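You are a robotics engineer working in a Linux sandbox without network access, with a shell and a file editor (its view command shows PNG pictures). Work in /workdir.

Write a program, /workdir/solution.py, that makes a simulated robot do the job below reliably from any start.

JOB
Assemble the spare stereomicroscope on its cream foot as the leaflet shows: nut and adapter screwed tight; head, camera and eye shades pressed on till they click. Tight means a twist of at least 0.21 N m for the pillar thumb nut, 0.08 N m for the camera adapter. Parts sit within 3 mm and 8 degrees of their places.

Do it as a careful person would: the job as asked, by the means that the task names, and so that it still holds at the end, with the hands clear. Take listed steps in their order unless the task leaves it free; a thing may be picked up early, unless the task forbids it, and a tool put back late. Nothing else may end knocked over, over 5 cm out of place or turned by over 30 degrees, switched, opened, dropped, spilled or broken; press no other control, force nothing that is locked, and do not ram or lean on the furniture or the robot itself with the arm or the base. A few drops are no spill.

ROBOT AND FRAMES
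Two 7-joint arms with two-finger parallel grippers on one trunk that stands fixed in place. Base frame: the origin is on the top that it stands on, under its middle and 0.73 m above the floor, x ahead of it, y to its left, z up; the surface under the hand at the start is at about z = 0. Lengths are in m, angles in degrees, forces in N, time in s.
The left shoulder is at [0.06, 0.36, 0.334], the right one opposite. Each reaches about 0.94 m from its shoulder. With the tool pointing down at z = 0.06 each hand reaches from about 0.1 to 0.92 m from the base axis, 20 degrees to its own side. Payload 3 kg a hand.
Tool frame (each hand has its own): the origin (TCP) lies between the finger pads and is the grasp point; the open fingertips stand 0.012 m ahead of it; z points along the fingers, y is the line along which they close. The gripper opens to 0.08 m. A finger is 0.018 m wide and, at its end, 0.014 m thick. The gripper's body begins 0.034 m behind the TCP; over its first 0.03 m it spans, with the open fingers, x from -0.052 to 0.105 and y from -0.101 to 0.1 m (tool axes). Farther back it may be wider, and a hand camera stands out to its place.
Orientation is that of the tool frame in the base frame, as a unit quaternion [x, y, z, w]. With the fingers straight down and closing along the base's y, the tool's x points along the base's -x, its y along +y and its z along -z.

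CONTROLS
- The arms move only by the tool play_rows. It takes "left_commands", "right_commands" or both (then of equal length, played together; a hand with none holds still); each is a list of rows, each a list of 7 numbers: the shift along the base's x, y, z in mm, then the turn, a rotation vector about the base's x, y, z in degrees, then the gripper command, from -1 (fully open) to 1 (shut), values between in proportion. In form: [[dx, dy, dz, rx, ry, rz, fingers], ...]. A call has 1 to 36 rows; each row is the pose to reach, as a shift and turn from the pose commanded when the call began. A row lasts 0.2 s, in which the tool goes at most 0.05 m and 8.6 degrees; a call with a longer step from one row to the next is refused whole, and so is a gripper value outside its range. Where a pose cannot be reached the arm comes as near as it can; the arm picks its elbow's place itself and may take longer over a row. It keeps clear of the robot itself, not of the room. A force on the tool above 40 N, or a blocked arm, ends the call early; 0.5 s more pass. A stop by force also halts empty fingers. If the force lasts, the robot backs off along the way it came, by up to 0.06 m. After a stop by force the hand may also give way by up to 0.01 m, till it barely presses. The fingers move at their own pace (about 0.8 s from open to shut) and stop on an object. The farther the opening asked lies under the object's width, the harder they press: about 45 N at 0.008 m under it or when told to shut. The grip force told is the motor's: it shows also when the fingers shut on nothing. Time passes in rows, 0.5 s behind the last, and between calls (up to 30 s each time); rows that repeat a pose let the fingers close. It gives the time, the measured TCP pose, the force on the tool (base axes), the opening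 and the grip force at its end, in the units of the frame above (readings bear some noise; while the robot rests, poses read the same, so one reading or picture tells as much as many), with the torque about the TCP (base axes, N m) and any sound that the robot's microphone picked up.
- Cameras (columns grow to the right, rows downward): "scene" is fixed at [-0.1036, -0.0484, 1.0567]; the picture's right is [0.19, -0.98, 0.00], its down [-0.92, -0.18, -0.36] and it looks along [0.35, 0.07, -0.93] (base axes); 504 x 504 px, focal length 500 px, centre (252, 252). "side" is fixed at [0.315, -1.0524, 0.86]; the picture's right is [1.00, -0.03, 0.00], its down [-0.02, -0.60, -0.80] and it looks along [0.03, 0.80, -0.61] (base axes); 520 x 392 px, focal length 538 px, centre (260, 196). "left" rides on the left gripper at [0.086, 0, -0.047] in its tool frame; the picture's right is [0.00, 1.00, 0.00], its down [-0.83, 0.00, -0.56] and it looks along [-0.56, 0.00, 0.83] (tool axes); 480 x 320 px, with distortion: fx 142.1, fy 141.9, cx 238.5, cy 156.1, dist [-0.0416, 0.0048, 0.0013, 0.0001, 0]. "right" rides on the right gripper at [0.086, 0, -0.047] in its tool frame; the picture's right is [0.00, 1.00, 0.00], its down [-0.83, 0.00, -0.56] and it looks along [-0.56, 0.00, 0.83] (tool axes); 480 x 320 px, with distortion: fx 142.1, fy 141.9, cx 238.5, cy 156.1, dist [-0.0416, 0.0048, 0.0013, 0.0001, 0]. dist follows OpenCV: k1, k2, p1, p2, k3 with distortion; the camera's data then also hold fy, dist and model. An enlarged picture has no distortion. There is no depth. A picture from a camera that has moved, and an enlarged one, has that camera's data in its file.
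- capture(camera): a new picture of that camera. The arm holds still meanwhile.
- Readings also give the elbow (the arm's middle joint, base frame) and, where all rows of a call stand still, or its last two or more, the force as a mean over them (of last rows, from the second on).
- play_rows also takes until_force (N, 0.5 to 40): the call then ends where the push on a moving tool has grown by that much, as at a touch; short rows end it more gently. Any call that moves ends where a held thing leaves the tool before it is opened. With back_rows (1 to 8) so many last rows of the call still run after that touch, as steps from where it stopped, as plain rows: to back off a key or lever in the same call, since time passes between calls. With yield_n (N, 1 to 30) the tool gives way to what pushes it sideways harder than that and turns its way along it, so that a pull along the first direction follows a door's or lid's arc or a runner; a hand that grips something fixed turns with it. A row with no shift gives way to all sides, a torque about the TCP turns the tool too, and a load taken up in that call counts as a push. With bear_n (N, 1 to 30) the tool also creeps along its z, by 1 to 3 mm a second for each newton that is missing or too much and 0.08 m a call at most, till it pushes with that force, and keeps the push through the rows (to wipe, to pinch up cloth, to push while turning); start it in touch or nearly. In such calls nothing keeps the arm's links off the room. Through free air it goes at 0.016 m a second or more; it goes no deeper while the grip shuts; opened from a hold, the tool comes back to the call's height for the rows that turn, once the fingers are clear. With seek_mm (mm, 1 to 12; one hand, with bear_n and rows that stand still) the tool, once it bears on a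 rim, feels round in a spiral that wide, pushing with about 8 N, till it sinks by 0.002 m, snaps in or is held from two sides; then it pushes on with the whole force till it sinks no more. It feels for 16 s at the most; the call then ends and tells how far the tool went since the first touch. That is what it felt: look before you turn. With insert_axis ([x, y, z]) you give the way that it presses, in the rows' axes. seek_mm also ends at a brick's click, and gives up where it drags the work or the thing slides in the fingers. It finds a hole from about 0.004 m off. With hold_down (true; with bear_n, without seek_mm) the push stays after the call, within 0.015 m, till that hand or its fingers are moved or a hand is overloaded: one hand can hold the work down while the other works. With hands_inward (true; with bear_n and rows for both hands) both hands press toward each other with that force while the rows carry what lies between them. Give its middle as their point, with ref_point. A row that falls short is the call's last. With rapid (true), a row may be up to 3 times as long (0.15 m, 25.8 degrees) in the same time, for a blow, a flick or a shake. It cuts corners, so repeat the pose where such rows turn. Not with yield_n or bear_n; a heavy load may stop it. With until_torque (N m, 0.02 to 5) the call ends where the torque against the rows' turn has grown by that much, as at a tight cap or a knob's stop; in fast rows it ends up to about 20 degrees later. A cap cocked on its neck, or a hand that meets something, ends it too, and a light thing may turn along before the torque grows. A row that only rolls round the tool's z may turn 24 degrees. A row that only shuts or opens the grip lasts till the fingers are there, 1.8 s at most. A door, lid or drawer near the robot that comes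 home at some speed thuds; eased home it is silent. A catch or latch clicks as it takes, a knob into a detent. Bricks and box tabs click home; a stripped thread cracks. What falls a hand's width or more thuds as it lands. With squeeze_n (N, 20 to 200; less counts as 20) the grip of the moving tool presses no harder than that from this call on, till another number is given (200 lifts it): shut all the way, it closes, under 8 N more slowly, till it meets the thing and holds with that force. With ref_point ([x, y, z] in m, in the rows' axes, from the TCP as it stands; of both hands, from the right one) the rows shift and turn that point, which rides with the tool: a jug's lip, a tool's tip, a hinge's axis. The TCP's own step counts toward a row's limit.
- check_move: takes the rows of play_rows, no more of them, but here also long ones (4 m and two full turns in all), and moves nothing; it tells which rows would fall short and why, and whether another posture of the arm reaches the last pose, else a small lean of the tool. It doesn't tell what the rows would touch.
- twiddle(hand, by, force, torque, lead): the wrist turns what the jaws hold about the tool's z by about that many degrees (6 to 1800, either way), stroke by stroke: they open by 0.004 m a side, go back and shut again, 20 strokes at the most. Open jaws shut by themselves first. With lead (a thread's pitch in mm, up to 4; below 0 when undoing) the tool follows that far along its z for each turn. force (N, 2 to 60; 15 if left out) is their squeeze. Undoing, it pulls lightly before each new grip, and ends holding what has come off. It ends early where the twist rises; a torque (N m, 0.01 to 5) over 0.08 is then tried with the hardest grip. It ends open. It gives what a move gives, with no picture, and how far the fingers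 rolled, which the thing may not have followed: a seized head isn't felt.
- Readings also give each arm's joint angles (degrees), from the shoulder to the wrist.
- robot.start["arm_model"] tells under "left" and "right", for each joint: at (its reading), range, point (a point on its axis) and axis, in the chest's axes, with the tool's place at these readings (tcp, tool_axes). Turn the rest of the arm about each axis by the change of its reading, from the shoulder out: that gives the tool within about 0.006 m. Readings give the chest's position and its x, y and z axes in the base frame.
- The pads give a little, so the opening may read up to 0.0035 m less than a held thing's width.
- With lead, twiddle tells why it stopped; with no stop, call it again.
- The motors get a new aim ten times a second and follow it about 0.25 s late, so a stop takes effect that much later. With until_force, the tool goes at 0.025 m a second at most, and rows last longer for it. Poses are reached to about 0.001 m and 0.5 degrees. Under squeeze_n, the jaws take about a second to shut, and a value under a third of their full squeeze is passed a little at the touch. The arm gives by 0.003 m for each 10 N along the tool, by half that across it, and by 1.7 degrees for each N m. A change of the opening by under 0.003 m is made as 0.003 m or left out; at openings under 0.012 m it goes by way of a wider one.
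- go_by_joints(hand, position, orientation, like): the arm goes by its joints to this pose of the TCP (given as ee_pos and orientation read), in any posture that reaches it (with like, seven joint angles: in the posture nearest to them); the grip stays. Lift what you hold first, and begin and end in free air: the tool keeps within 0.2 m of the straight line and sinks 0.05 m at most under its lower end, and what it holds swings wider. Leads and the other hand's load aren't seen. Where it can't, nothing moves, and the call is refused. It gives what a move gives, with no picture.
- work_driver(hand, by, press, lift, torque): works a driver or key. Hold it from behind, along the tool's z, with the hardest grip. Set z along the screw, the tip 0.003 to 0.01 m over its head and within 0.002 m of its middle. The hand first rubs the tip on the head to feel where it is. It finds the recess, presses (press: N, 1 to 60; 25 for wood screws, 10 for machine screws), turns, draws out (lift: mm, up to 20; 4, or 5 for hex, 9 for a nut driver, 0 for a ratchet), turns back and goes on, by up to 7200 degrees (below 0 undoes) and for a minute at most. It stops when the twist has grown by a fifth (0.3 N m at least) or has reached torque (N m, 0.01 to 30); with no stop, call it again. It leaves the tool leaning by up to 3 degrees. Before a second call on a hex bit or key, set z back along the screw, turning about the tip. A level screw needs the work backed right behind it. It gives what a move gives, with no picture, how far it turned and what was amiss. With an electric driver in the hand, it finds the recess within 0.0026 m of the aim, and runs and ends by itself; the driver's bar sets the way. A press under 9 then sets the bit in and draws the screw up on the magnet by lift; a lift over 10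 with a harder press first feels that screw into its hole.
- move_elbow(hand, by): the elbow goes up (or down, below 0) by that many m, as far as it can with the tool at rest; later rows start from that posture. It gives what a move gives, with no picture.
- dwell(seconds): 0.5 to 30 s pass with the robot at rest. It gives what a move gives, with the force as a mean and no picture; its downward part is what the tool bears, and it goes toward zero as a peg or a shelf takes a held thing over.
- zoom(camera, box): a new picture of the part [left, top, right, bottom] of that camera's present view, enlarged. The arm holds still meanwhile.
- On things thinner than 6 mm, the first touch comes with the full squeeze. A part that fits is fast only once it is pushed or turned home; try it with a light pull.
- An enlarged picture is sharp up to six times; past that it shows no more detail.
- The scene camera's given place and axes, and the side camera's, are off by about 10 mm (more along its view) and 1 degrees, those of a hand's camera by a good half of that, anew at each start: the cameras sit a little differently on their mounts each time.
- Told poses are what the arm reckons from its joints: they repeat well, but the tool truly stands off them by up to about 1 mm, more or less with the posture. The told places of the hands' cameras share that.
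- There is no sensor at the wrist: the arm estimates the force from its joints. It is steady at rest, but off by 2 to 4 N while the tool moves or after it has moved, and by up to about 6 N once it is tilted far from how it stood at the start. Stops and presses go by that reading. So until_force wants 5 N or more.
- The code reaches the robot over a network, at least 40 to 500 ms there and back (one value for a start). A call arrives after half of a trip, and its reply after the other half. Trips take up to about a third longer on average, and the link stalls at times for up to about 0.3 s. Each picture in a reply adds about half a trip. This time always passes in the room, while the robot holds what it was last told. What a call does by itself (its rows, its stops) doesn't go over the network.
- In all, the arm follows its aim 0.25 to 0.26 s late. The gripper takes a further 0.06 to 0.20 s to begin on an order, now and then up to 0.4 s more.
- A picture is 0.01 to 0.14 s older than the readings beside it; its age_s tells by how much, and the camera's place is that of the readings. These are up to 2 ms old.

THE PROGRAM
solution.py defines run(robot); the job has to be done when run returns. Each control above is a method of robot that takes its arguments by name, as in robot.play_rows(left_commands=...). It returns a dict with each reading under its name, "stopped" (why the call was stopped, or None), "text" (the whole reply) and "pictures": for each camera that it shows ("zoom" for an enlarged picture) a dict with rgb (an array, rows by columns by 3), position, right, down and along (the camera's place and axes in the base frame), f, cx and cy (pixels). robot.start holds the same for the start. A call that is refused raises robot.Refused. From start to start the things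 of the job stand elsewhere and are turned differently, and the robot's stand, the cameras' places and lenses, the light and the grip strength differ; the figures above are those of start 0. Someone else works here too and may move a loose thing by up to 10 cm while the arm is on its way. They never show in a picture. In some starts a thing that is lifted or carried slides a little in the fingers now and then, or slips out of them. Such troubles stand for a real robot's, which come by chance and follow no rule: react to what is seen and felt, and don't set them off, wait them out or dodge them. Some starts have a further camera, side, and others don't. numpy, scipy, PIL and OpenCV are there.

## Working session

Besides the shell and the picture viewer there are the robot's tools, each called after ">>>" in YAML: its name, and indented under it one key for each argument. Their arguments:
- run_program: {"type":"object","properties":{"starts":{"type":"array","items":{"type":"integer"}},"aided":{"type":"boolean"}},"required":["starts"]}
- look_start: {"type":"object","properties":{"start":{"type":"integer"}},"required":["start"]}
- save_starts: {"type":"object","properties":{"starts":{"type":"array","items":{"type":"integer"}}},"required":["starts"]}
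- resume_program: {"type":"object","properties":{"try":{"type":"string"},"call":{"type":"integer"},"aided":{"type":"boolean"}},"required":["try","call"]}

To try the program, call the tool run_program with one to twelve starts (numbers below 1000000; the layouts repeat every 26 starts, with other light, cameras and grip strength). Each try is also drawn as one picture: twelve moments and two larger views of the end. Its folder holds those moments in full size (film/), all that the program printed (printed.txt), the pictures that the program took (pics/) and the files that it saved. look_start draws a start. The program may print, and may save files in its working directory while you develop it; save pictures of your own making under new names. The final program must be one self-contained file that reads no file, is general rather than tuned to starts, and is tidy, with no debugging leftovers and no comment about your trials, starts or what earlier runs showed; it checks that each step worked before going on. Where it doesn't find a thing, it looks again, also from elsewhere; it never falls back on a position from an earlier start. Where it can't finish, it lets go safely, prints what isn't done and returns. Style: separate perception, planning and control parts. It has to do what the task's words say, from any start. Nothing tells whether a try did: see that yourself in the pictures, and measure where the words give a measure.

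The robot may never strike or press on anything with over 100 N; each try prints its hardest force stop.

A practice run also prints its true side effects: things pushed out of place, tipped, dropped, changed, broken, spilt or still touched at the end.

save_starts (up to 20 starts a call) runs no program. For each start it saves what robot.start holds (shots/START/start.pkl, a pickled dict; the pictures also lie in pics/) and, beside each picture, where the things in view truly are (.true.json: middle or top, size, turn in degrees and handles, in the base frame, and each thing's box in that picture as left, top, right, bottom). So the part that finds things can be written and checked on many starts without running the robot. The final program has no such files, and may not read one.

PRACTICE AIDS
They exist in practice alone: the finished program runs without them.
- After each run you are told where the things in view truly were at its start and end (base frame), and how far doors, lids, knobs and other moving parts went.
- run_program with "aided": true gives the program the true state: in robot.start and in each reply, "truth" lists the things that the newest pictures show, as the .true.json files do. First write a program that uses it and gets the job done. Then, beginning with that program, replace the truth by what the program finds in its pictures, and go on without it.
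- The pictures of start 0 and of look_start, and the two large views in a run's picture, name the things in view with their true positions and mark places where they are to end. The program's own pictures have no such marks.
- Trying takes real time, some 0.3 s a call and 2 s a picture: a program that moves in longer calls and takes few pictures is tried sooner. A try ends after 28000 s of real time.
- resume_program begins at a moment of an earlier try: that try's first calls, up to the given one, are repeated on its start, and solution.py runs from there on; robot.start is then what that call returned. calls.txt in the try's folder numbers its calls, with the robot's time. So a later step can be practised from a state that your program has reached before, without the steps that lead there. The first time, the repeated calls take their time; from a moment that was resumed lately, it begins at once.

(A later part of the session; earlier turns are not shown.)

>>> run_program:
  starts: [59,43,60,61]
  aided: true

```text
start 59: the program ran to its end; ended at 2079 s after 929 calls; force stops 0; side effects: none; picture: runs/087_start59/film.png
truly, at the start (base frame, m): microscope foot middle [0.384, 0.158, 0.076], turned -88.0 degrees; stage disc middle [0.123, 0.473, 0.005], turned -55.0 degrees; stage clip middle [0.148, 0.251, 0.009], turned 140.0 degrees; stage clip middle [0.176, 0.351, 0.009], turned -164.0 degrees; stop collar middle [0.199, 0.073, 0.012], turned -87.0 degrees; focus arm middle [0.536, 0.491, 0.024], turned -179.0 degrees; blue focus wheel middle [0.217, 0.209, 0.01], turned -86.0 degrees; blue focus wheel middle [0.444, 0.432, 0.01], turned 91.0 degrees; yellow-banded light ring middle [0.426, -0.062, 0.018], turned 88.0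 degrees; zoom objective middle [0.265, 0.026, 0.044], turned -103.0 degrees; ribbed zoom ring middle [0.062, -0.098, 0.01], turned 67.0 degrees; eyepiece middle [0.484, -0.208, 0.025], turned 161.0 degrees; eyepiece middle [0.359, -0.021, 0.025], turned 125.0 degrees; pillar thumb nut middle [0.435, 0.536, 0.01], turned 9.0 degrees; binocular head middle [0.276, 0.325, 0.035], turned 137.0 degrees; camera adapter middle [0.198, -0.036, 0.015], turned 70.0 degrees
truly, at the end (base frame, m): microscope foot middle [0.385, 0.159, 0.076], turned -87.0 degrees; stage disc middle [0.358, 0.159, 0.021], turned 1.0 degrees; stage clip middle [0.367, 0.123, 0.029], turned 96.0 degrees; stage clip middle [0.364, 0.194, 0.029], turned -86.0 degrees; stop collar middle [0.442, 0.162, 0.078], turned -88.0 degrees; focus arm middle [0.394, 0.161, 0.114], turned -88.0 degrees; blue focus wheel middle [0.441, 0.194, 0.116], turned 2.0 degrees; blue focus wheel middle [0.443, 0.13, 0.116], turned -178.0 degrees; yellow-banded light ring middle [0.358, 0.159, 0.12], turned 47.0 degrees; zoom objective middle [0.358, 0.159, 0.138], turned 169.0 degrees; ribbed zoom ring middle [0.357, 0.159, 0.158], turned 145.0 degrees; eyepiece middle [0.326, 0.128, 0.236], turned 160.0 degrees; eyepiece middle [0.323, 0.188, 0.236], turned -130.0 degrees; pillar thumb nut middle [0.442, 0.162, 0.147], turned -144.0 degrees; binocular head middle [0.351, 0.159, 0.203], turned -87.0 degrees; camera adapter middle [0.371, 0.16, 0.229], turned -147.0 degrees
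stage disc: the right arm was held up: stopped in row 4 (right hand): the held thing left the tool; the commanded pose is now the measured one
poke left cost 0.1 height 1.2 home False truth [[441.0, 194.0, 116.0], [443.0, 130.0, 116.0]] foot [385.4 161.4 -87.1]
   ends 0.8 force [-1.7 -2.5 -3.6]
poke left cost 0.1 height 0.4 home True truth [[441.0, 194.0, 116.0], [443.0, 130.0, 116.0]] foot [385.5 161.4 -87.1]
poke left cost 0.3 height -0.5 home False truth [[441.0, 194.0, 116.0], [443.0, 130.0, 116.0]] foot [383.9 160.7 -87.1]
   ends 0.4 force [2.5 1.7 0.7]
poke left cost 0.3 height -0.7 home True truth [[441.0, 194.0, 116.0], [443.0, 130.0, 116.0]] foot [383.8 160.6 -87.1]
The microscope is assembled.
calls 929 t 2078.3 cpu 212

start 43: the program ran to its end; ended at 1978 s after 993 calls; force stops 0; side effects: none; picture: runs/087_start43/film.png
truly, at the start (base frame, m): microscope foot middle [0.341, -0.05, 0.076], turned -89.0 degrees; stage disc middle [0.192, 0.027, 0.005], turned 95.0 degrees; stage clip middle [0.117, 0.018, 0.009], turned 120.0 degrees; stage clip middle [0.295, 0.184, 0.009], turned -137.0 degrees; stop collar middle [0.347, 0.085, 0.012], turned -147.0 degrees; focus arm middle [0.369, 0.282, 0.024], turned -87.0 degrees; blue focus wheel middle [0.282, 0.116, 0.01], turned 136.0 degrees; blue focus wheel middle [0.082, 0.176, 0.01], turned -162.0 degrees; yellow-banded light ring middle [0.192, -0.118, 0.018], turned -51.0 degrees; zoom objective middle [0.253, -0.472, 0.044], turned -161.0 degrees; ribbed zoom ring middle [0.22, -0.353, 0.01], turned 21.0 degrees; eyepiece middle [0.201, -0.039, 0.025], turned -21.0 degrees; eyepiece middle [0.394, -0.28, 0.025], turned 19.0 degrees; pillar thumb nut middle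 [0.225, 0.254, 0.01], turned -76.0 degrees; binocular head middle [0.296, -0.246, 0.035], turned -74.0 degrees; camera adapter middle [0.409, -0.169, 0.015], turned 84.0 degrees
truly, at the end (base frame, m): microscope foot middle [0.342, -0.05, 0.076], turned -89.0 degrees; stage disc middle [0.315, -0.05, 0.021], turned 171.0 degrees; stage clip middle [0.322, -0.014, 0.029], turned -91.0 degrees; stage clip middle [0.324, -0.087, 0.029], turned 91.0 degrees; stop collar middle [0.399, -0.049, 0.078], turned -89.0 degrees; focus arm middle [0.351, -0.05, 0.114], turned -89.0 degrees; blue focus wheel middle [0.399, -0.082, 0.116], turned 0.0 degrees; blue focus wheel middle [0.399, -0.018, 0.116], turned -179.0 degrees; yellow-banded light ring middle [0.315, -0.051, 0.12], turned 24.0 degrees; zoom objective middle [0.315, -0.051, 0.138], turned 125.0 degrees; ribbed zoom ring middle [0.315, -0.051, 0.158], turned 137.0 degrees; eyepiece middle [0.281, -0.021, 0.236], turned -51.0 degrees; eyepiece middle [0.282, -0.081, 0.236], turned -73.0 degrees; pillar thumb nut middle [0.399, -0.05, 0.147], turned 82.0 degrees; binocular head middle [0.308, -0.051, 0.203], turned -90.0 degrees; camera adapter middle [0.328, -0.051, 0.229], turned 167.0 degrees
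focus arm: the right arm was held up: stopped in row 10 (right hand): the held thing left the tool; the commanded pose is now the measured one
focus arm: the left hand has no room for this grip on the focus arm
eye shade: the eye shade is not where it was
poke right cost 0.4 height 1.6 home False truth [[399.0, -82.0, 116.0], [399.0, -18.0, 116.0]] foot [341.9 -48.3 -89.4]
   ends 1.8 force [ 1.5 -2.3 -1.7]
poke right cost 0.4 height 1.8 home True truth [[399.0, -82.0, 116.0], [399.0, -18.0, 116.0]] foot [342.  -48.2 -89.5]
poke right cost 0.1 height 1.4 home False truth [[399.0, -82.0, 116.0], [399.0, -18.0, 116.0]] foot [342.5 -50.9 -89.4]
   ends 1.3 force [-0.9  1.2  3. ]
poke right cost 0.1 height 1.6 home True truth [[399.0, -82.0, 116.0], [399.0, -18.0, 116.0]] foot [342.6 -51.5 -89.4]
The microscope is assembled.
calls 993 t 1978.0 cpu 277

start 60: the program ran to its end; ended at 3776 s after 1863 calls; force stops 0; side effects: none; picture: runs/087_start60/film.png
truly, at the start (base frame, m): microscope foot middle [0.361, 0.01, 0.076], turned -90.0 degrees; stage disc middle [0.309, 0.42, 0.005], turned -173.0 degrees; stage clip middle [0.159, 0.083, 0.009], turned 131.0 degrees; stage clip middle [0.469, 0.345, 0.009], turned 10.0 degrees; stop collar middle [0.327, -0.127, 0.012], turned -127.0 degrees; focus arm middle [0.291, 0.292, 0.024], turned 129.0 degrees; blue focus wheel middle [0.471, 0.42, 0.01], turned 67.0 degrees; blue focus wheel middle [0.089, 0.128, 0.01], turned 117.0 degrees; yellow-banded light ring middle [0.257, 0.139, 0.018], turned 118.0 degrees; zoom objective middle [0.213, -0.033, 0.044], turned -3.0 degrees; ribbed zoom ring middle [0.194, -0.27, 0.01], turned -145.0 degrees; eyepiece middle [0.525, -0.271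, 0.025], turned 127.0 degrees; eyepiece middle [0.44, 0.164, 0.025], turned 123.0 degrees; pillar thumb nut middle [0.341, 0.135, 0.01], turned 169.0 degrees; binocular head middle [0.22, -0.133, 0.035], turned -1.0 degrees; camera adapter middle [0.093, 0.003, 0.015], turned -167.0 degrees
truly, at the end (base frame, m): microscope foot middle [0.362, 0.01, 0.076], turned -90.0 degrees; stage disc middle [0.335, 0.009, 0.021], turned 21.0 degrees; stage clip middle [0.343, 0.046, 0.029], turned -90.0 degrees; stage clip middle [0.343, -0.026, 0.029], turned 88.0 degrees; stop collar middle [0.419, 0.01, 0.078], turned -89.0 degrees; focus arm middle [0.371, 0.01, 0.114], turned -90.0 degrees; blue focus wheel middle [0.419, -0.022, 0.116], turned 0.0 degrees; blue focus wheel middle [0.419, 0.042, 0.116], turned 0.0 degrees; yellow-banded light ring middle [0.335, 0.01, 0.12], turned 62.0 degrees; zoom objective middle [0.335, 0.01, 0.138], turned -108.0 degrees; ribbed zoom ring middle [0.335, 0.01, 0.158], turned 46.0 degrees; eyepiece middle [0.015, -0.257, 0.014], turned -179.0 degrees; eyepiece middle [0.295, -0.009, 0.236], turned -16.0 degrees; pillar thumb nut middle [0.419, 0.01, 0.147], turned 71.0 degrees; binocular head middle [0.329, 0.012, 0.203], turned -107.0 degrees; camera adapter middle [0.348, 0.006, 0.229], turned 164.0 degrees
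stage clip: the stage clip sits -0 mm high and 6 degrees off
focus arm: the right arm was held up: stopped in row 7 (right hand): the held thing left the tool; the commanded pose is now the measured one
eyepiece: the right arm was held up: stopped in row 6 (right hand): the held thing left the tool; the commanded pose is now the measured one
eyepiece: the eyepiece is not to be seen on its seat
eyepiece: no hand can take the eyepiece where it lies
eyepiece: no hand can take the eyepiece where it lies
eyepiece: the eyepiece is not to be seen on its seat
eyepiece: no hand can take the eyepiece where it lies
eyepiece: no hand can take the eyepiece where it lies
eyepiece: the eyepiece is not to be seen on its seat
eyepiece: no hand can take the eyepiece where it lies
eyepiece: no hand can take the eyepiece where it lies
eyepiece: the eyepiece is not to be seen on its seat
eyepiece: no hand can take the eyepiece where it lies
eyepiece: no hand can take the eyepiece where it lies
eyepiece: the eyepiece is not to be seen on its seat
eyepiece: no hand can take the eyepiece where it lies
eyepiece: no hand can take the eyepiece where it lies
Stopped: the eyepiece could not be fitted. Not fitted: eyepiece, eye shade, eye shade.
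calls 1863 t 3775.9 cpu 861

start 61: the program ran to its end; ended at 1836 s after 797 calls; force stops 1, the hardest at 40 N; side effects: none; picture: runs/087_start61/film.png
truly, at the start (base frame, m): microscope foot middle [0.375, -0.086, 0.076], turned -97.0 degrees; stage disc middle [0.352, 0.063, 0.005], turned 87.0 degrees; stage clip middle [0.211, 0.322, 0.009], turned -24.0 degrees; stage clip middle [0.101, 0.083, 0.009], turned -17.0 degrees; stop collar middle [0.162, -0.007, 0.012], turned -38.0 degrees; focus arm middle [0.426, 0.225, 0.024], turned -19.0 degrees; blue focus wheel middle [0.337, 0.396, 0.01], turned 27.0 degrees; blue focus wheel middle [0.54, 0.267, 0.01], turned 82.0 degrees; yellow-banded light ring middle [0.142, -0.214, 0.018], turned 89.0 degrees; zoom objective middle [0.185, -0.115, 0.044], turned 20.0 degrees; ribbed zoom ring middle [0.176, -0.445, 0.01], turned 40.0 degrees; eyepiece middle [0.5, -0.336, 0.025], turned -180.0 degrees; eyepiece middle [0.42, -0.336, 0.025], turned 101.0 degrees; pillar thumb nut middle [0.439, -0.21, 0.01], turned -148.0 degrees; binocular head middle [0.325, -0.274, 0.035], turned -155.0 degrees; camera adapter middle [0.363, -0.403, 0.015], turned -96.0 degrees
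truly, at the end (base frame, m): microscope foot middle [0.375, -0.086, 0.076], turned -97.0 degrees; stage disc middle [0.349, -0.083, 0.021], turned 81.0 degrees; stage clip middle [0.352, -0.12, 0.029], turned 83.0 degrees; stop collar middle [0.432, -0.093, 0.078], turned -96.0 degrees; focus arm middle [0.384, -0.088, 0.114], turned -96.0 degrees; blue focus wheel middle [0.435, -0.061, 0.116], turned -6.0 degrees; blue focus wheel middle [0.428, -0.125, 0.116], turned -6.0 degrees; yellow-banded light ring middle [0.348, -0.083, 0.12], turned 173.0 degrees; zoom objective middle [0.347, -0.083, 0.138], turned -76.0 degrees; ribbed zoom ring middle [0.348, -0.083, 0.158], turned -177.0 degrees; eyepiece middle [0.318, -0.049, 0.236], turned 86.0 degrees; eyepiece middle [0.311, -0.109, 0.236], turned 68.0 degrees; pillar thumb nut middle [0.432, -0.093, 0.147], turned -175.0 degrees; binocular head middle [0.341, -0.082, 0.203], turned -97.0 degrees; camera adapter middle [0.36, -0.085, 0.229], turned 143.0 degrees; red camera module middle [0.36, -0.085, 0.258], turned -6.0 degrees
poke right cost 0.4 height 0.2 home False truth [[435.0, -61.0, 116.0], [428.0, -125.0, 116.0]] foot [375.6 -84.9 -96.6]
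   ends 0.8 force [ 0.4 -2.7 -1.2]
poke right cost 0.4 height 0.1 home True truth [[435.0, -61.0, 116.0], [428.0, -125.0, 116.0]] foot [375.5 -84.6 -96.7]
poke right cost 0.2 height -0.5 home False truth [[435.0, -61.0, 116.0], [428.0, -125.0, 116.0]] foot [375.9 -87.6 -96.7]
   ends 0.7 force [-0.9  0.6 -1.5]
poke right cost 0.2 height -0.5 home True truth [[435.0, -61.0, 116.0], [428.0, -125.0, 116.0]] foot [375.7 -87.8 -96.8]
The microscope is assembled.
calls 797 t 1836.1 cpu 148
```

```bash
cd /workdir; grep -n "== step" runs/087_start60/detail.txt | tail -5; awk '/== step 14/{f=1} f' runs/087_start60/detail.txt | cut -c1-190 | head -120
```

```text
441:== step 11 binocular head call 578 t 1136.2 foot [362.4   8.3 -90.2] head 0.0
470:== step 12 camera adapter call 605 t 1183.0 foot [362.2   9.  -90.1] head 0.0
552:== step 13 camera call 693 t 1443.2 foot [361.5   8.8 -90.1] head -0.6
583:== step 14 eyepiece call 719 t 1490.4 foot [362.    8.7 -90.1] head -0.6
615:== step 15 eyepiece call 749 t 1536.5 foot [362.4   7.7 -90.1] head 0.8
== step 14 eyepiece call 719 t 1490.4 foot [362.    8.7 -90.1] head -0.6
  pick left [442. 164.  25.] up 1.00 grip [ 0.  0. 37.  0.  0.  0.] cost 0.4 0.3 0.1 [ -6.   2.  33. 151.  -2.  27.  59.] [ 66. -24.   5. 150. -36.  49.   3.]
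    v159 find_loose eyepiece [-1.6 -0.3 -0.   0.  -0.  -0. ] 0.58 
    v159 bears_out eyepiece [ 0.  -0.  -0.   0.  -0.1 -0. ] 0.58 col 0.87
    v160 find_loose eyepiece [ 0.1 -0.1 -0.1 -0.1 -0.1 -0. ] 0.56 
    v160 bears_out eyepiece [-0.  -0.1  0.1 -0.1 -0.1 -0. ] 0.57 col 0.73
    feel 728 8 free [-0.7 -0.   0.6 -0.1  0.1  0.1] [-1.5 -0.1  0.1]
    closed 729 27.8 36.3
    v161 find_load eyepiece [-0.5  0.2  0.1 -0.1 -0.1  0. ] 0.52 
    v161 find_load eyepiece [-1.   0.2  0.4 -0.1 -0.   0. ] 0.54 
    v161 find_load eyepiece [-1.   0.2  0.4 -0.1 -0.   0. ] 0.54 
    v161 find_load eyepiece [-1.   0.2  0.4 -0.1 -0.   0. ] 0.54 
  LOAD 161 eyepiece [-0.5  0.2  0.1 -0.1 -0.1  0. ] truth-est [ 0.1 -0.4 -0.3]
    v162 find_assembly assembly [ 0.9  0.3  0.   0.   0.  -0. ] 0.55 
    v162 find_assembly assembly [ 1.2  0.4  0.   0.  -0.  -0.2] 0.54 
    v162 find_fitted binocular head [ 0.5  0.1  0.1  0.  -0.  -0.2] 0.62 
    v162 find_fitted binocular head [ 0.5  0.1  0.1  0.  -0.  -0.2] 0.62 
    v163 find_load eyepiece [-0.1 -0.1  0.1  0.1  0.2  0. ] 0.58 
    v163 find_load eyepiece [-0.8  0.1  0.3  0.1  0.3  0. ] 0.57 
    v163 find_load eyepiece [-0.8  0.1  0.3  0.1  0.3  0. ] 0.57 
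    v163 find_load eyepiece [-0.8  0.1  0.3  0.1  0.3  0. ] 0.57 
  LOAD 163 eyepiece [-0.7  0.1  0.2  0.   0.1  0. ] truth-est [ 0.2 -0.7 -0.7]
    v164 find_fitted binocular head [-0.2 -0.  -0.   0.1 -0.  -0. ] 0.63 
    feel 744 7 HALT [ 0.4  0.8  0.4  0.1 -0.2 -0.2] [-1.9 -0.9 -0.3]
    feel 745 7 HALT [ 0.4  0.8  0.4  0.2 -0.2 -0.2] [-1.3 -1.4 -0.5]
    v165 find_assembly assembly [ 0.1  0.   0.   0.  -0.  -0. ] 0.54 
    v165 find_assembly assembly [ 0.1  0.1  0.   0.  -0.  -0.1] 0.53 
    v166 find_fitted binocular head [ 0.9 -0.2  0.1  0.1 -0.1  1.6] 0.66 
    v166 find_fitted binocular head [ 0.9 -0.2  0.1  0.1 -0.1  1.6] 0.66 
    v166 find_on_seat eyepiece [-0.1  0.2  0.1  0.1 -0.3 -0. ] 0.7 
    v166 bears_out eyepiece [-0.  0.  0. -0. -0. -0.] 0.69 col 0.92
  ON SEAT eyepiece [ 0.4 -0.3  0.1  0.1 -0.3 -0. ]
== step 15 eyepiece call 749 t 1536.5 foot [362.4   7.7 -90.1] head 0.8
  pick right [ 526. -272.   25.] up 1.00 grip [ 0.  0. 37.  0. 15.  0.] cost 1.5 0.6 0.1 [  8.   8.   1. 143.  30.  31.  73.] [ 69. -13.   7. 137. -34.  68.   5.]
    v167 find_loose eyepiece [-0.2  1.4  0.2  0.   0.   0. ] 0.76 
    v167 bears_out eyepiece [-0.   0.2  0.4  0.  -0.  -0. ] 0.77 col 0.71
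    v168 find_loose eyepiece [0.1 0.2 0.4 0.  0.  0. ] 0.75 
    v168 bears_out eyepiece [ 0.1  0.2  0.4  0.  -0.1 -0. ] 0.77 col 0.69
    feel 760 8 free [-0.2 -0.1  0.2 -0.2 -0.4  0.4] [-0.3 -1.1  0.5]
    closed 761 28.1 36.0
      # 763 play_rows stopped in row 6 (right hand): the held thing left the tool; the commanded pose is now the measured one {'heard': 'thud'}
!! eyepiece: the right arm was held up: stopped in row 6 (right hand): the held thing left the tool; the commanded pose is now the measured one
follow False [362.4   7.7   0.    0.    0.  -90.1]
  EXAM eyepiece [175] up [ 1.   -0.   -0.01] [ 634. -415.   14.]
loose 3 [('eyepiece', 634, -415)] missing [] top [-0.05 -0.62  0.73  0.64] easel [array([510. , -18.4,   0. ])]
  pick right [ 634. -415.   14.] up -0.01 grip [-10.    0.   24.6   0.  -90.    0. ] cost 9.5 0.2 1.5 [  2.  22.  -6. 124. -24.  32.   3.] [  43.   46.   36.   77.  -19.  148. -143.]
    v176 find_loose eyepiece [-0.4 -0.2 -0.  -0.   0.  -0.1] 0.64 
    v176 bears_out eyepiece [-0.   0.  -0.  -0.   0.1  0. ] 0.64 col 0.60
    v177 find_loose eyepiece [-0.1  0.1  0.1 -0.   0.   0.1] 0.62 
    v177 bears_out eyepiece [ 0.   0.1  0.1 -0.   0.1  0.1] 0.63 col 0.59
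    feel 824 8 free [-0.1 -0.5 -0.2 -0.2  0.  -0.2] [-1.2 -0.2 -1.2]
    closed 825 27.4 35.9
    v178 find_load eyepiece [ 0.2 -0.2  0.2  0.   0.3 -0. ] 0.47 
    v178 find_load eyepiece [ 0.7 -0.2 -0.1  0.  -0.6 -0.1] 0.53 
    v178 find_load eyepiece [ 0.7 -0.2 -0.1  0.  -0.6 -0.1] 0.53 
    v178 find_load eyepiece [ 0.8 -0.2 -0.1  0.  -0.6 -0.1] 0.53 
  LOAD 178 eyepiece [ 0.7 -0.2 -0.1  0.  -0.6 -0.1] truth-est [0.5 0.  0.1]
    v179 find_assembly assembly [0. 0. 0. 0. 0. 0.] 0.0 
    v179 find_fitted binocular head [ 8.2 -5.4  0.4 -0.   0.1  0.6] 0.64 
    v179 find_fitted binocular head [ 8.2 -5.4  0.4 -0.   0.1  0.6] 0.64 
    v180 find_load eyepiece [ 0. -0.  0.  0.  0. -0.] 0.44 
    v180 find_load eyepiece [ 0.4 -0.2  0.1  0.   0.3 -0.2] 0.46 
    v180 find_load eyepiece [ 0.4 -0.2  0.2  0.   0.3 -0.2] 0.46 
    v180 find_load eyepiece [-6.8 -0.4  6.1  0.  24.1  0.1] 0.43 
  LOAD 180 eyepiece [ 0.7 -0.2 -0.1  0.  -0.6 -0.2] truth-est [ 0.4  0.4 -0. ]
    v181 find_fitted binocular head [-0.3  0.4  0.2 -0.   0.   0.2] 0.41 
    feel 836 7 HALT [ 0.1 -0.6 17.6 -0.1 -0.  -0. ] [-1.2 -1.1 -3.8]
    feel 837 7 HALT [ 0.4 -0.  17.6 -0.1 -0.  -0. ] [-1.3 -1.3 -3. ]
      # 838 play_rows  {'the right tool went since the first touch': [0.0007, 0.0023, -0.0035]}
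    seek 838 [-1.6 -1.7 13.9  0.2 -0.  -1.1] [-3.9 -1.6  5.2]
    feel 839 7 HALT [-1.8 -1.7 14.1  0.1  0.1 -1.3] [-0.6 -0.6  0.6]
    feel 840 7 HALT [-1.9 -1.6 14.   0.1  0.1 -1.3] [-0.5 -0.6 -0.1]
      # 841 play_rows stopped in row 2 (right hand): it sank and bears again, or is held from two sides; the commanded pose is now the measured one {'the right tool went since the first touc
    seek 841 [ 0.6 -3.5 -2.8 -0.  -0.5 -1.6] [ 0.7 -1.2 -2. ]
    feel 842 7 HALT [ 0.4 -1.8 -3.2  0.1 -0.4 -0.5] [-3.2 -1.4 -2.6]
    feel 843 7 free [-0.2 -0.9 -3.7 -0.2  0.2 -0.4] [-5.1 -1.6  1.1]
      # 845 play_rows  {'heard': 'thud'}
    v182 find_assembly assembly [0. 0. 0. 0. 0. 0.] 0.0 
    v183 find_fitted binocular head [ 3.7 -4.8  0.1 -0.   0.   0.2] 0.31 
    v183 find_fitted binocular head [ 3.7 -4.8  0.1 -0.   0.   0.2] 0.31 
    v183 find_on_seat eyepiece [ 0.1  0.3 -0.  -0.4  0.2 -0. ] 0.16 
    v183 bears_out eyepiece [ 0. -0.  0.  0. -0.  0.] 0.18 col 0.79
!! eyepiece: the eyepiece is not to be seen on its seat
follow False [362.4   7.7   0.    0.    0.  -90.1]
  EXAM eyepiece [190] up [ 1.    0.   -0.01] [  16. -257.   14.]
loose 3 [('eyepiece', 16, -257)] missing [] top [-0.05 -0.62  0.73  0.64] easel [array([510. , -18.4,   0. ])]
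!! eyepiece: no hand can take the eyepiece where it lies
follow False [362.4   7.7   0.    0.    0.  -90.1]
  EXAM eyepiece [196] up [ 1.    0.   -0.01] [  16. -257.   14.]
loose 3 [('eyepiece', 16, -257)] missing [] top [-0.05 -0.62  0.73  0.64] easel [array([510. , -18.4,   0. ])]
!! eyepiece: no hand can take the eyepiece where it lies
  ROUTE left True [ 4. -2.  1. 96.  1. 99.  5.] [-4. -2.  9. 96.  1. 99.  5.]
follow False [362.4   7.7   0.    0.    0.  -90.1]
  EXAM eyepiece [203, 204] NONE [ 0.72 -0.17  0.  ]
  EXAM eyepiece [205, 206] NONE [0.72 0.18 0.  ]
  ROUTE left True [  36.    4.    0.  156. -144.  -18.   87.] [  48.    4.  -12.  156. -140.  -18.   83.]
  EXAM eyepiece [207, 208, 209] NONE [0.22 0.12 0.  ]
  EXAM eyepiece [210, 211, 212] NONE [ 0.39 -0.    0.02]
  EXAM eyepiece [213, 214, 215] NONE [ 0.38 -0.02  0.02]
loose 2 [] missing ['eyepiece'] top [-0.05 -0.62  0.73  0.64] easel [array([510. , -18.4,   0. ])]
  pick left [301.  37. 235.] up 0.87 grip [ 0.  0. 37.  0.  0.  0.] cost 0.2 0.1 0.1 [ 69. -34.   0. 158. -37.  52.   3.] [ 69. -34.   0. 158. -37.  52.   3.]
    v216 find_fitted binocular head [-3.3 -7.3 -0.   0.   0.  -0.8] 0.14 
    v216 find_fitted binocular head [ -0.5   1.4   0.1   0.   -0.1 -19. ] 0.56 
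    v216 find_on_seat eyepiece [-0.  -0.  -0.  -0.5  0.1  0. ] 0.13 
    v216 bears_out eyepiece [-0.  0. -0.  0.  0.  0.] 0.12 col 0.62
!! eyepiece: the eyepiece is not to be seen on its seat
follow False [362.4   7.7   0.    0.    0.  -90.1]
  EXAM eyepiece [223] up [ 1.    0.   -0.01] [  16. -257.   14.]
loose 3 [('eyepiece', 16, -257)] missing [] top [-0.05 -0.62  0.73  0.64] easel [array([510. , -18.4,   0. ])]
!! eyepiece: no hand can take the eyepiece where it lies
follow False [362.4   7.7   0.    0.    0.  -90.1]
  EXAM eyepiece [229] up [ 1.    0.   -0.01] [  16. -257.   14.]
loose 3 [('eyepiece', 16, -257)] missing [] top [-0.05 -0.62  0.73  0.64] easel [array([510. , -18.4,   0. ])]
!! eyepiece: no hand can take the eyepiece where it lies
  ROUTE left True [ 4. -2.  1. 96.  1. 99.  5.] [-4. -2.  9. 96.  1. 99.  5.]
follow False [362.4   7.7   0.    0.    0.  -90.1]
  EXAM eyepiece [236, 237] NONE [ 0.72 -0.17  0.  ]
  ROUTE left True [  6.  -4.   6. 131.   2.  48. -14.] [ -1.  -4.  13. 131.   3.  48. -15.]
  EXAM eyepiece [238, 239] NONE [0.72 0.18 0.  ]
  EXAM eyepiece [240, 241, 242] NONE [ 0.38 -0.01  0.02]
```

View /workdir/runs/087_start60/film.png

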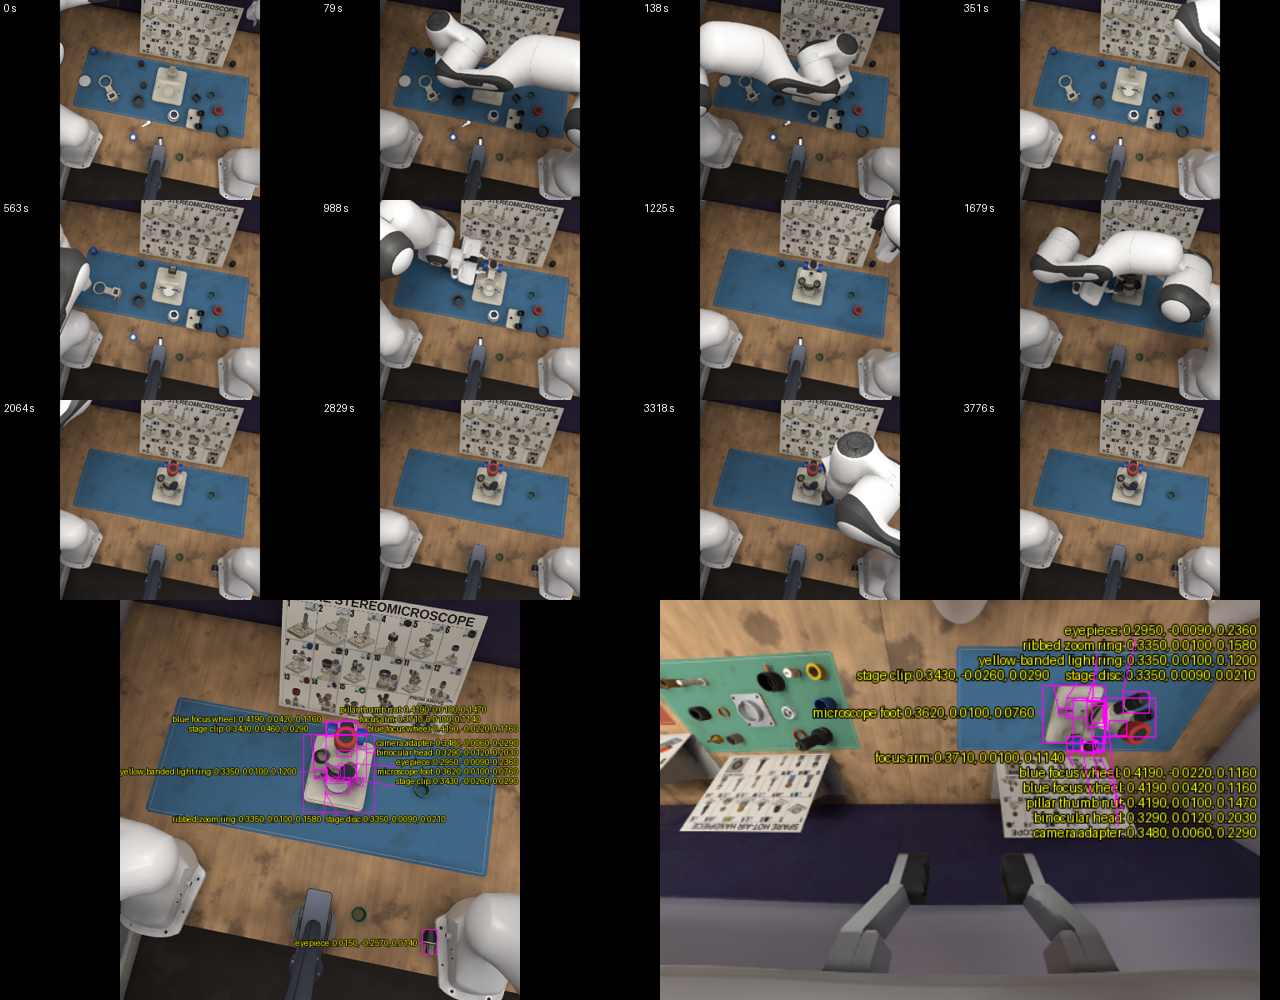

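```bash
cd /workdir && python3 dev/pic.py 087 60 178,179,180,181,182,183 3 0.9; sed -n 1,344p src/j_observer.py | sed -n 1,175p
```

```text
# ======================================================================================
# Perception: keeping the model of the bench up to date
# ======================================================================================

class Observer:
    """Measures single parts from close by."""

    # From where a part is examined, the best first: how much farther off than its size asks for, the slant and the
    # tool's lean.
    STANDPOINTS = (((0, 45, 12), (0.06, 30, 0)), ((0.12, 45, 12), (0.16, 25, 0)), ((0.24, 40, 5), (0.24, 20, -10)))

    def __init__(self, mover):
        self.mover, self.bench = mover, mover.bench
        self.cameras = {hand: HandCamera(arm) for hand, arm in mover.arms.items()}

    def look(self, hand, point, radius):
        """A view of the surroundings of a point, with the hands and what they hold as cover."""
        view, load = self.cameras[hand].look(point, radius), self.mover.loads[hand]
        if self.mover.steadying:
            arm = self.mover.arms[self.mover.steadying]
            view = view.behind(placed(hand_solids(arm.opening), arm.pose))
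        return view.behind(placed(load.part.kind.solids, self.cameras[hand].tool_in(view) @ load.in_tool) if load else ())

    def find_load(self, hand):
        """Looks at a held part. It is where it was last seen, unless the view shows better that it has slid between
        the pads. A long slide has to show more plainly than a short one."""
        camera, load = self.cameras[hand], self.mover.loads[hand]
        kind = load.part.kind
        view = camera.look(transform(camera.arm.pose @ load.in_tool, kind.centre), kind.radius + 0.012)
        tool = camera.tool_in(view)

        def merit(fit):
            length, angle = np.linalg.norm(twist_between(tool, fit.pose @ inverse(load.as_gripped)).reshape(2, 3), axis=1)
            return fit.support + 0.6 * view.colour_match(Part(kind, fit.pose)) - 12 * length - 0.17 * angle

        steady = relocate([view], Part(kind, tool @ load.in_tool), (0.5, 0.7, 0.5, 0.3, 0.7, 0.3), tool)
        slid = max((relocate([view], Part(kind, tool @ load.as_gripped), (3, 0.7, 3, 0.5, 6, 0.5), tool, reach,
                             range(-swing, swing + 1, 6), ((0, 0, 1), (1, 0, 0)))
                    for reach, swing in ((0, 0), (0.005, 6), (0.012, 24))), key=merit)
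        load.in_tool = inverse(tool) @ (slid if merit(slid) > merit(steady) + 0.03 else steady).pose

    def among_others(self, views, parts):
        """The views with every other part nearby or overhead as cover."""
        def near(other):
            x, y, z = other.centre - parts[0].centre
            return np.linalg.norm((x, y, min(z, 0))) < 0.16 + other.kind.radius

        cover = [solid for other in self.bench.parts(*parts) if near(other) for solid in other.solids]
        return [view.behind(cover) for view in views]

    def bears_out(self, view, part):
        return convincing(relocate([view], part, (0.7, 0.7, 0.7, 0.3, 0.3, 0.7)).support, view.colour_match(part))

    def find_loose(self, views, part, reach):
        """Finds a part on the table near where it was; raises Trouble if the newest view does not show it. Once an
        earlier view has shown its edges, its colours will do."""
        views = self.among_others(views, [part])
        swings = range(-12, 13, 4) if part.kind.period or abs(part.pose[2, 2]) < 0.9 else (0,)
        part.pose = relocate(views, part, (4, 4, 0.4, 0.2, 0.2, 4), None, reach, swings).pose
        if not (self.bears_out(views[-1], part) or len(views) > 1 and views[-1].colour_match(part) > 0.9):
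            self.bench.forget(part)
            raise Surprise(f"the {part.kind.name} is not where it was")

    def views_round(self, part, reach):
        """Views of a part's place from three sides, as far as a free hand gets there."""
        views, distance = [], 0.12 + 1.3 * part.kind.radius
        hands = [hand for hand in HANDS[::1 if part.centre[1] > 0 else -1] if not self.mover.loads[hand]]
        for hand in hands:
            for bearing in (-120, 0, 120) if len(views) < 2 else ():
                choices = ([self.cameras[hand].aimed(part.centre, distance + more, bearing + aside, *tilts)
                            for more, *tilts in standpoints for aside in (0, -25, 25)]
                           for standpoints in self.STANDPOINTS)
                if any(self.mover.visit(hand, poses) for poses in choices):
                    views.append(self.look(hand, part.centre, part.kind.radius + max(reach, 0.025)))
        return self.among_others(views, [part])

    def examine(self, part, reach):
        """Goes round a part that has turned up in a new place, to tell how it rests. Forgets it if it is not seen."""
        views = self.views_round(part, reach)
        part.pose = identify(views, part.kind, self.bench.floor_under(part.centre), reach) if views else None
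        if part.pose is None or self.bench.inside_another(part):
            self.bench.forget(part)

    def find_assembly(self, view):
        """The foot, with what sits firmly on it, is where it was, unless the view shows better that it was pushed."""
        self.bench.reseat()
        foot, firm = self.bench.foot, self.bench.fitted[:LEAFLET.index(HEAD_STEP) + 1]
        views, whole = self.among_others([view], firm), joined(firm, foot.pose)
        steady = relocate(views, whole, (1, 1, 0.3, 0.1, 0.1, 0.2), whole.pose)
        if steady.count < 60:
            return
        pushed = relocate(views, whole, (3, 3, 0.3, 0.1, 0.1, 2), whole.pose, 0.008, (-3, 0, 3))
        fit = pushed if pushed.support > steady.support + 0.08 else steady
        if fit.support < 0.2:
            raise Surprise("the microscope is not where it was")
        foot.pose = levelled(fit.pose)
        self.bench.reseat()

    def find_fitted(self, views, part, roughly):
        """Finds a fitted part within its play, and moves the parts fitted after it along. The head is taken to have
        turned far only if the views show that better."""
        play = 0.5 + 1.5 * self.bench.level(part.kind)
        tilt = 1.0 if part.kind is EYEPIECE else 0.25
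        doubt = (min(play, 2), min(play, 2), 0.5, tilt, tilt, 2 if part.kind.period else 0.01)
        views, reach = self.among_others(views, [part]), play * MM if roughly and play > 2 else 0
        fit = relocate(views, part, doubt, part.pose, reach)
        if part.kind is HEAD and roughly:
            turned = relocate(views, part, doubt, part.pose, reach, range(-24, 25, 4))
            fit = turned if turned.evidence > fit.evidence + 5 else fit
        self.bench.move_from(part, fit.pose @ inverse(part.pose))
        if part.kind is HEAD:
            self.bench.head_turn = wrap(heading(part.pose) - heading(self.bench.foot.pose))

    def find_seat(self, views, step, roughly):
        """Finds the part that takes this step's part, by way of the head if that carries it."""
        if self.bench.level(step.parent) > self.bench.level(HEAD):
            self.find_fitted(views, self.bench.find(HEAD), roughly)
            roughly = False
        self.find_fitted(views, self.bench.parent(step), roughly)

    def head_offset(self):
        """Goes to look at the microscope with each hand. Returns the head's pose relative to its place over the foot."""
        foot, head, offsets = self.bench.foot, self.bench.find(HEAD), []
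        for (hand, camera), side in zip(self.cameras.items(), (-90, 90)):
            stations = [camera.aimed(head.centre, 0.22, side + aside, 22, 0) for aside in (0, -30, 30, -60, 60)]
            if self.mover.visit(hand, stations):
                view = self.look(hand, head.centre - 0.06 * UP, 0.13)
                self.find_assembly(view)
                fit = relocate(self.among_others([view], [foot]), foot, (2, 2, 0.2, 0.03, 0.03, 1), foot.pose)
                foot.pose = levelled(fit.pose)
                self.bench.reseat()
                self.find_fitted([view], head, True)
                offsets.append(twist_between(self.bench.seat(HEAD_STEP), head.pose))
        if not offsets:
            raise Trouble("no hand can get a view of the head")
        return levelled(nudged(np.eye(4), np.mean(offsets, axis=0)))

    def find_on_seat(self, view, step):
        """Finds this step's part on its seat or on the way in; raises Trouble if the view does not show it there."""
        part = self.bench.perched = self.bench.perched or Part(step.kind, self.bench.seat(step))
        if step.kind is not HEAD:
            self.find_seat([view], step, True)
        seat = self.bench.seat(step)
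        view, = self.among_others([view], [part])
        swings = range(-40, 41, 5) if step.kind in (CLIP, HEAD) else (0,)
        poses = [seat @ mm(z=height) @ turn(z=swing) for height in range(0, int(step.entry) + 4, 2) for swing in swings]
        part.pose = search(view, step.kind.solids, poses, 1.5 * MM, seat[:3, :2].T).pose
        part.pose = relocate([view], part, (0.8, 0.8, 3, 1.5, 1.5, 3 if step.kind.period else 0.01), part.pose).pose
        if not self.bears_out(view, part):
            self.bench.perched = None
            raise Surprise(f"the {step.kind.name} is not to be seen on its seat")


# From where the table is scanned: the hand, its camera's place, the tool's lean and two corners of what it covers.
STATIONS = (("left", (0.36, 0.36, 0.55), -13, (0.0, 0.0), (0.85, 0.85)),
            ("left", (0.2, 0.5, 0.55), -16, (-0.08, 0.38), (0.3, 0.85)),
            ("left", (0.26, 0.14, 0.55), -16, (-0.08, -0.25), (0.7, 0.6)),
            ("right", (0.36, -0.36, 0.55), -13, (0.0, -0.62), (0.85, 0.1)),
            ("right", (0.2, -0.5, 0.55), -16, (-0.08, -0.62), (0.3, -0.38)),
            ("right", (0.26, -0.12, 0.55), -16, (-0.08, -0.55), (0.7, 0.3)))
OTHER_PLACES = ((0, 0, 0), (0.12, -0.05, 0), (-0.03, -0.1, 0.03))

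# From where the foot is seen for calibration: bearing, slant, the tool's lean and distance.
FOOT_VIEWS = ((0, 25, 0, 0.28), (-70, 45, 5, 0.27), (-140, 25, 0, 0.28),
              (180, 40, 15, 0.25), (140, 25, 0, 0.22), (70, 45, 5, 0.27))


def walls(low, high):
    """The walls behind and left of the top. What lies right of the part that was seen is taken to be in use, and
    no arm is to reach round the back of the camera's pole."""
    back, left = np.subtract(high, 8 * MM)
    return [box((back, -2, 0), (2, 2, 2)), box((-1, left, 0), (2, 2, 2)),
            box((-1, -0.01, 0), (-0.15, 0.01, 2)), box((-0.15, -0.01, 0), (-0.05, 0.01, 0.5)),
            box((-1, -2, 0), (2, low[1], 0.3 if low[1] < -0.59 else 2))]
```

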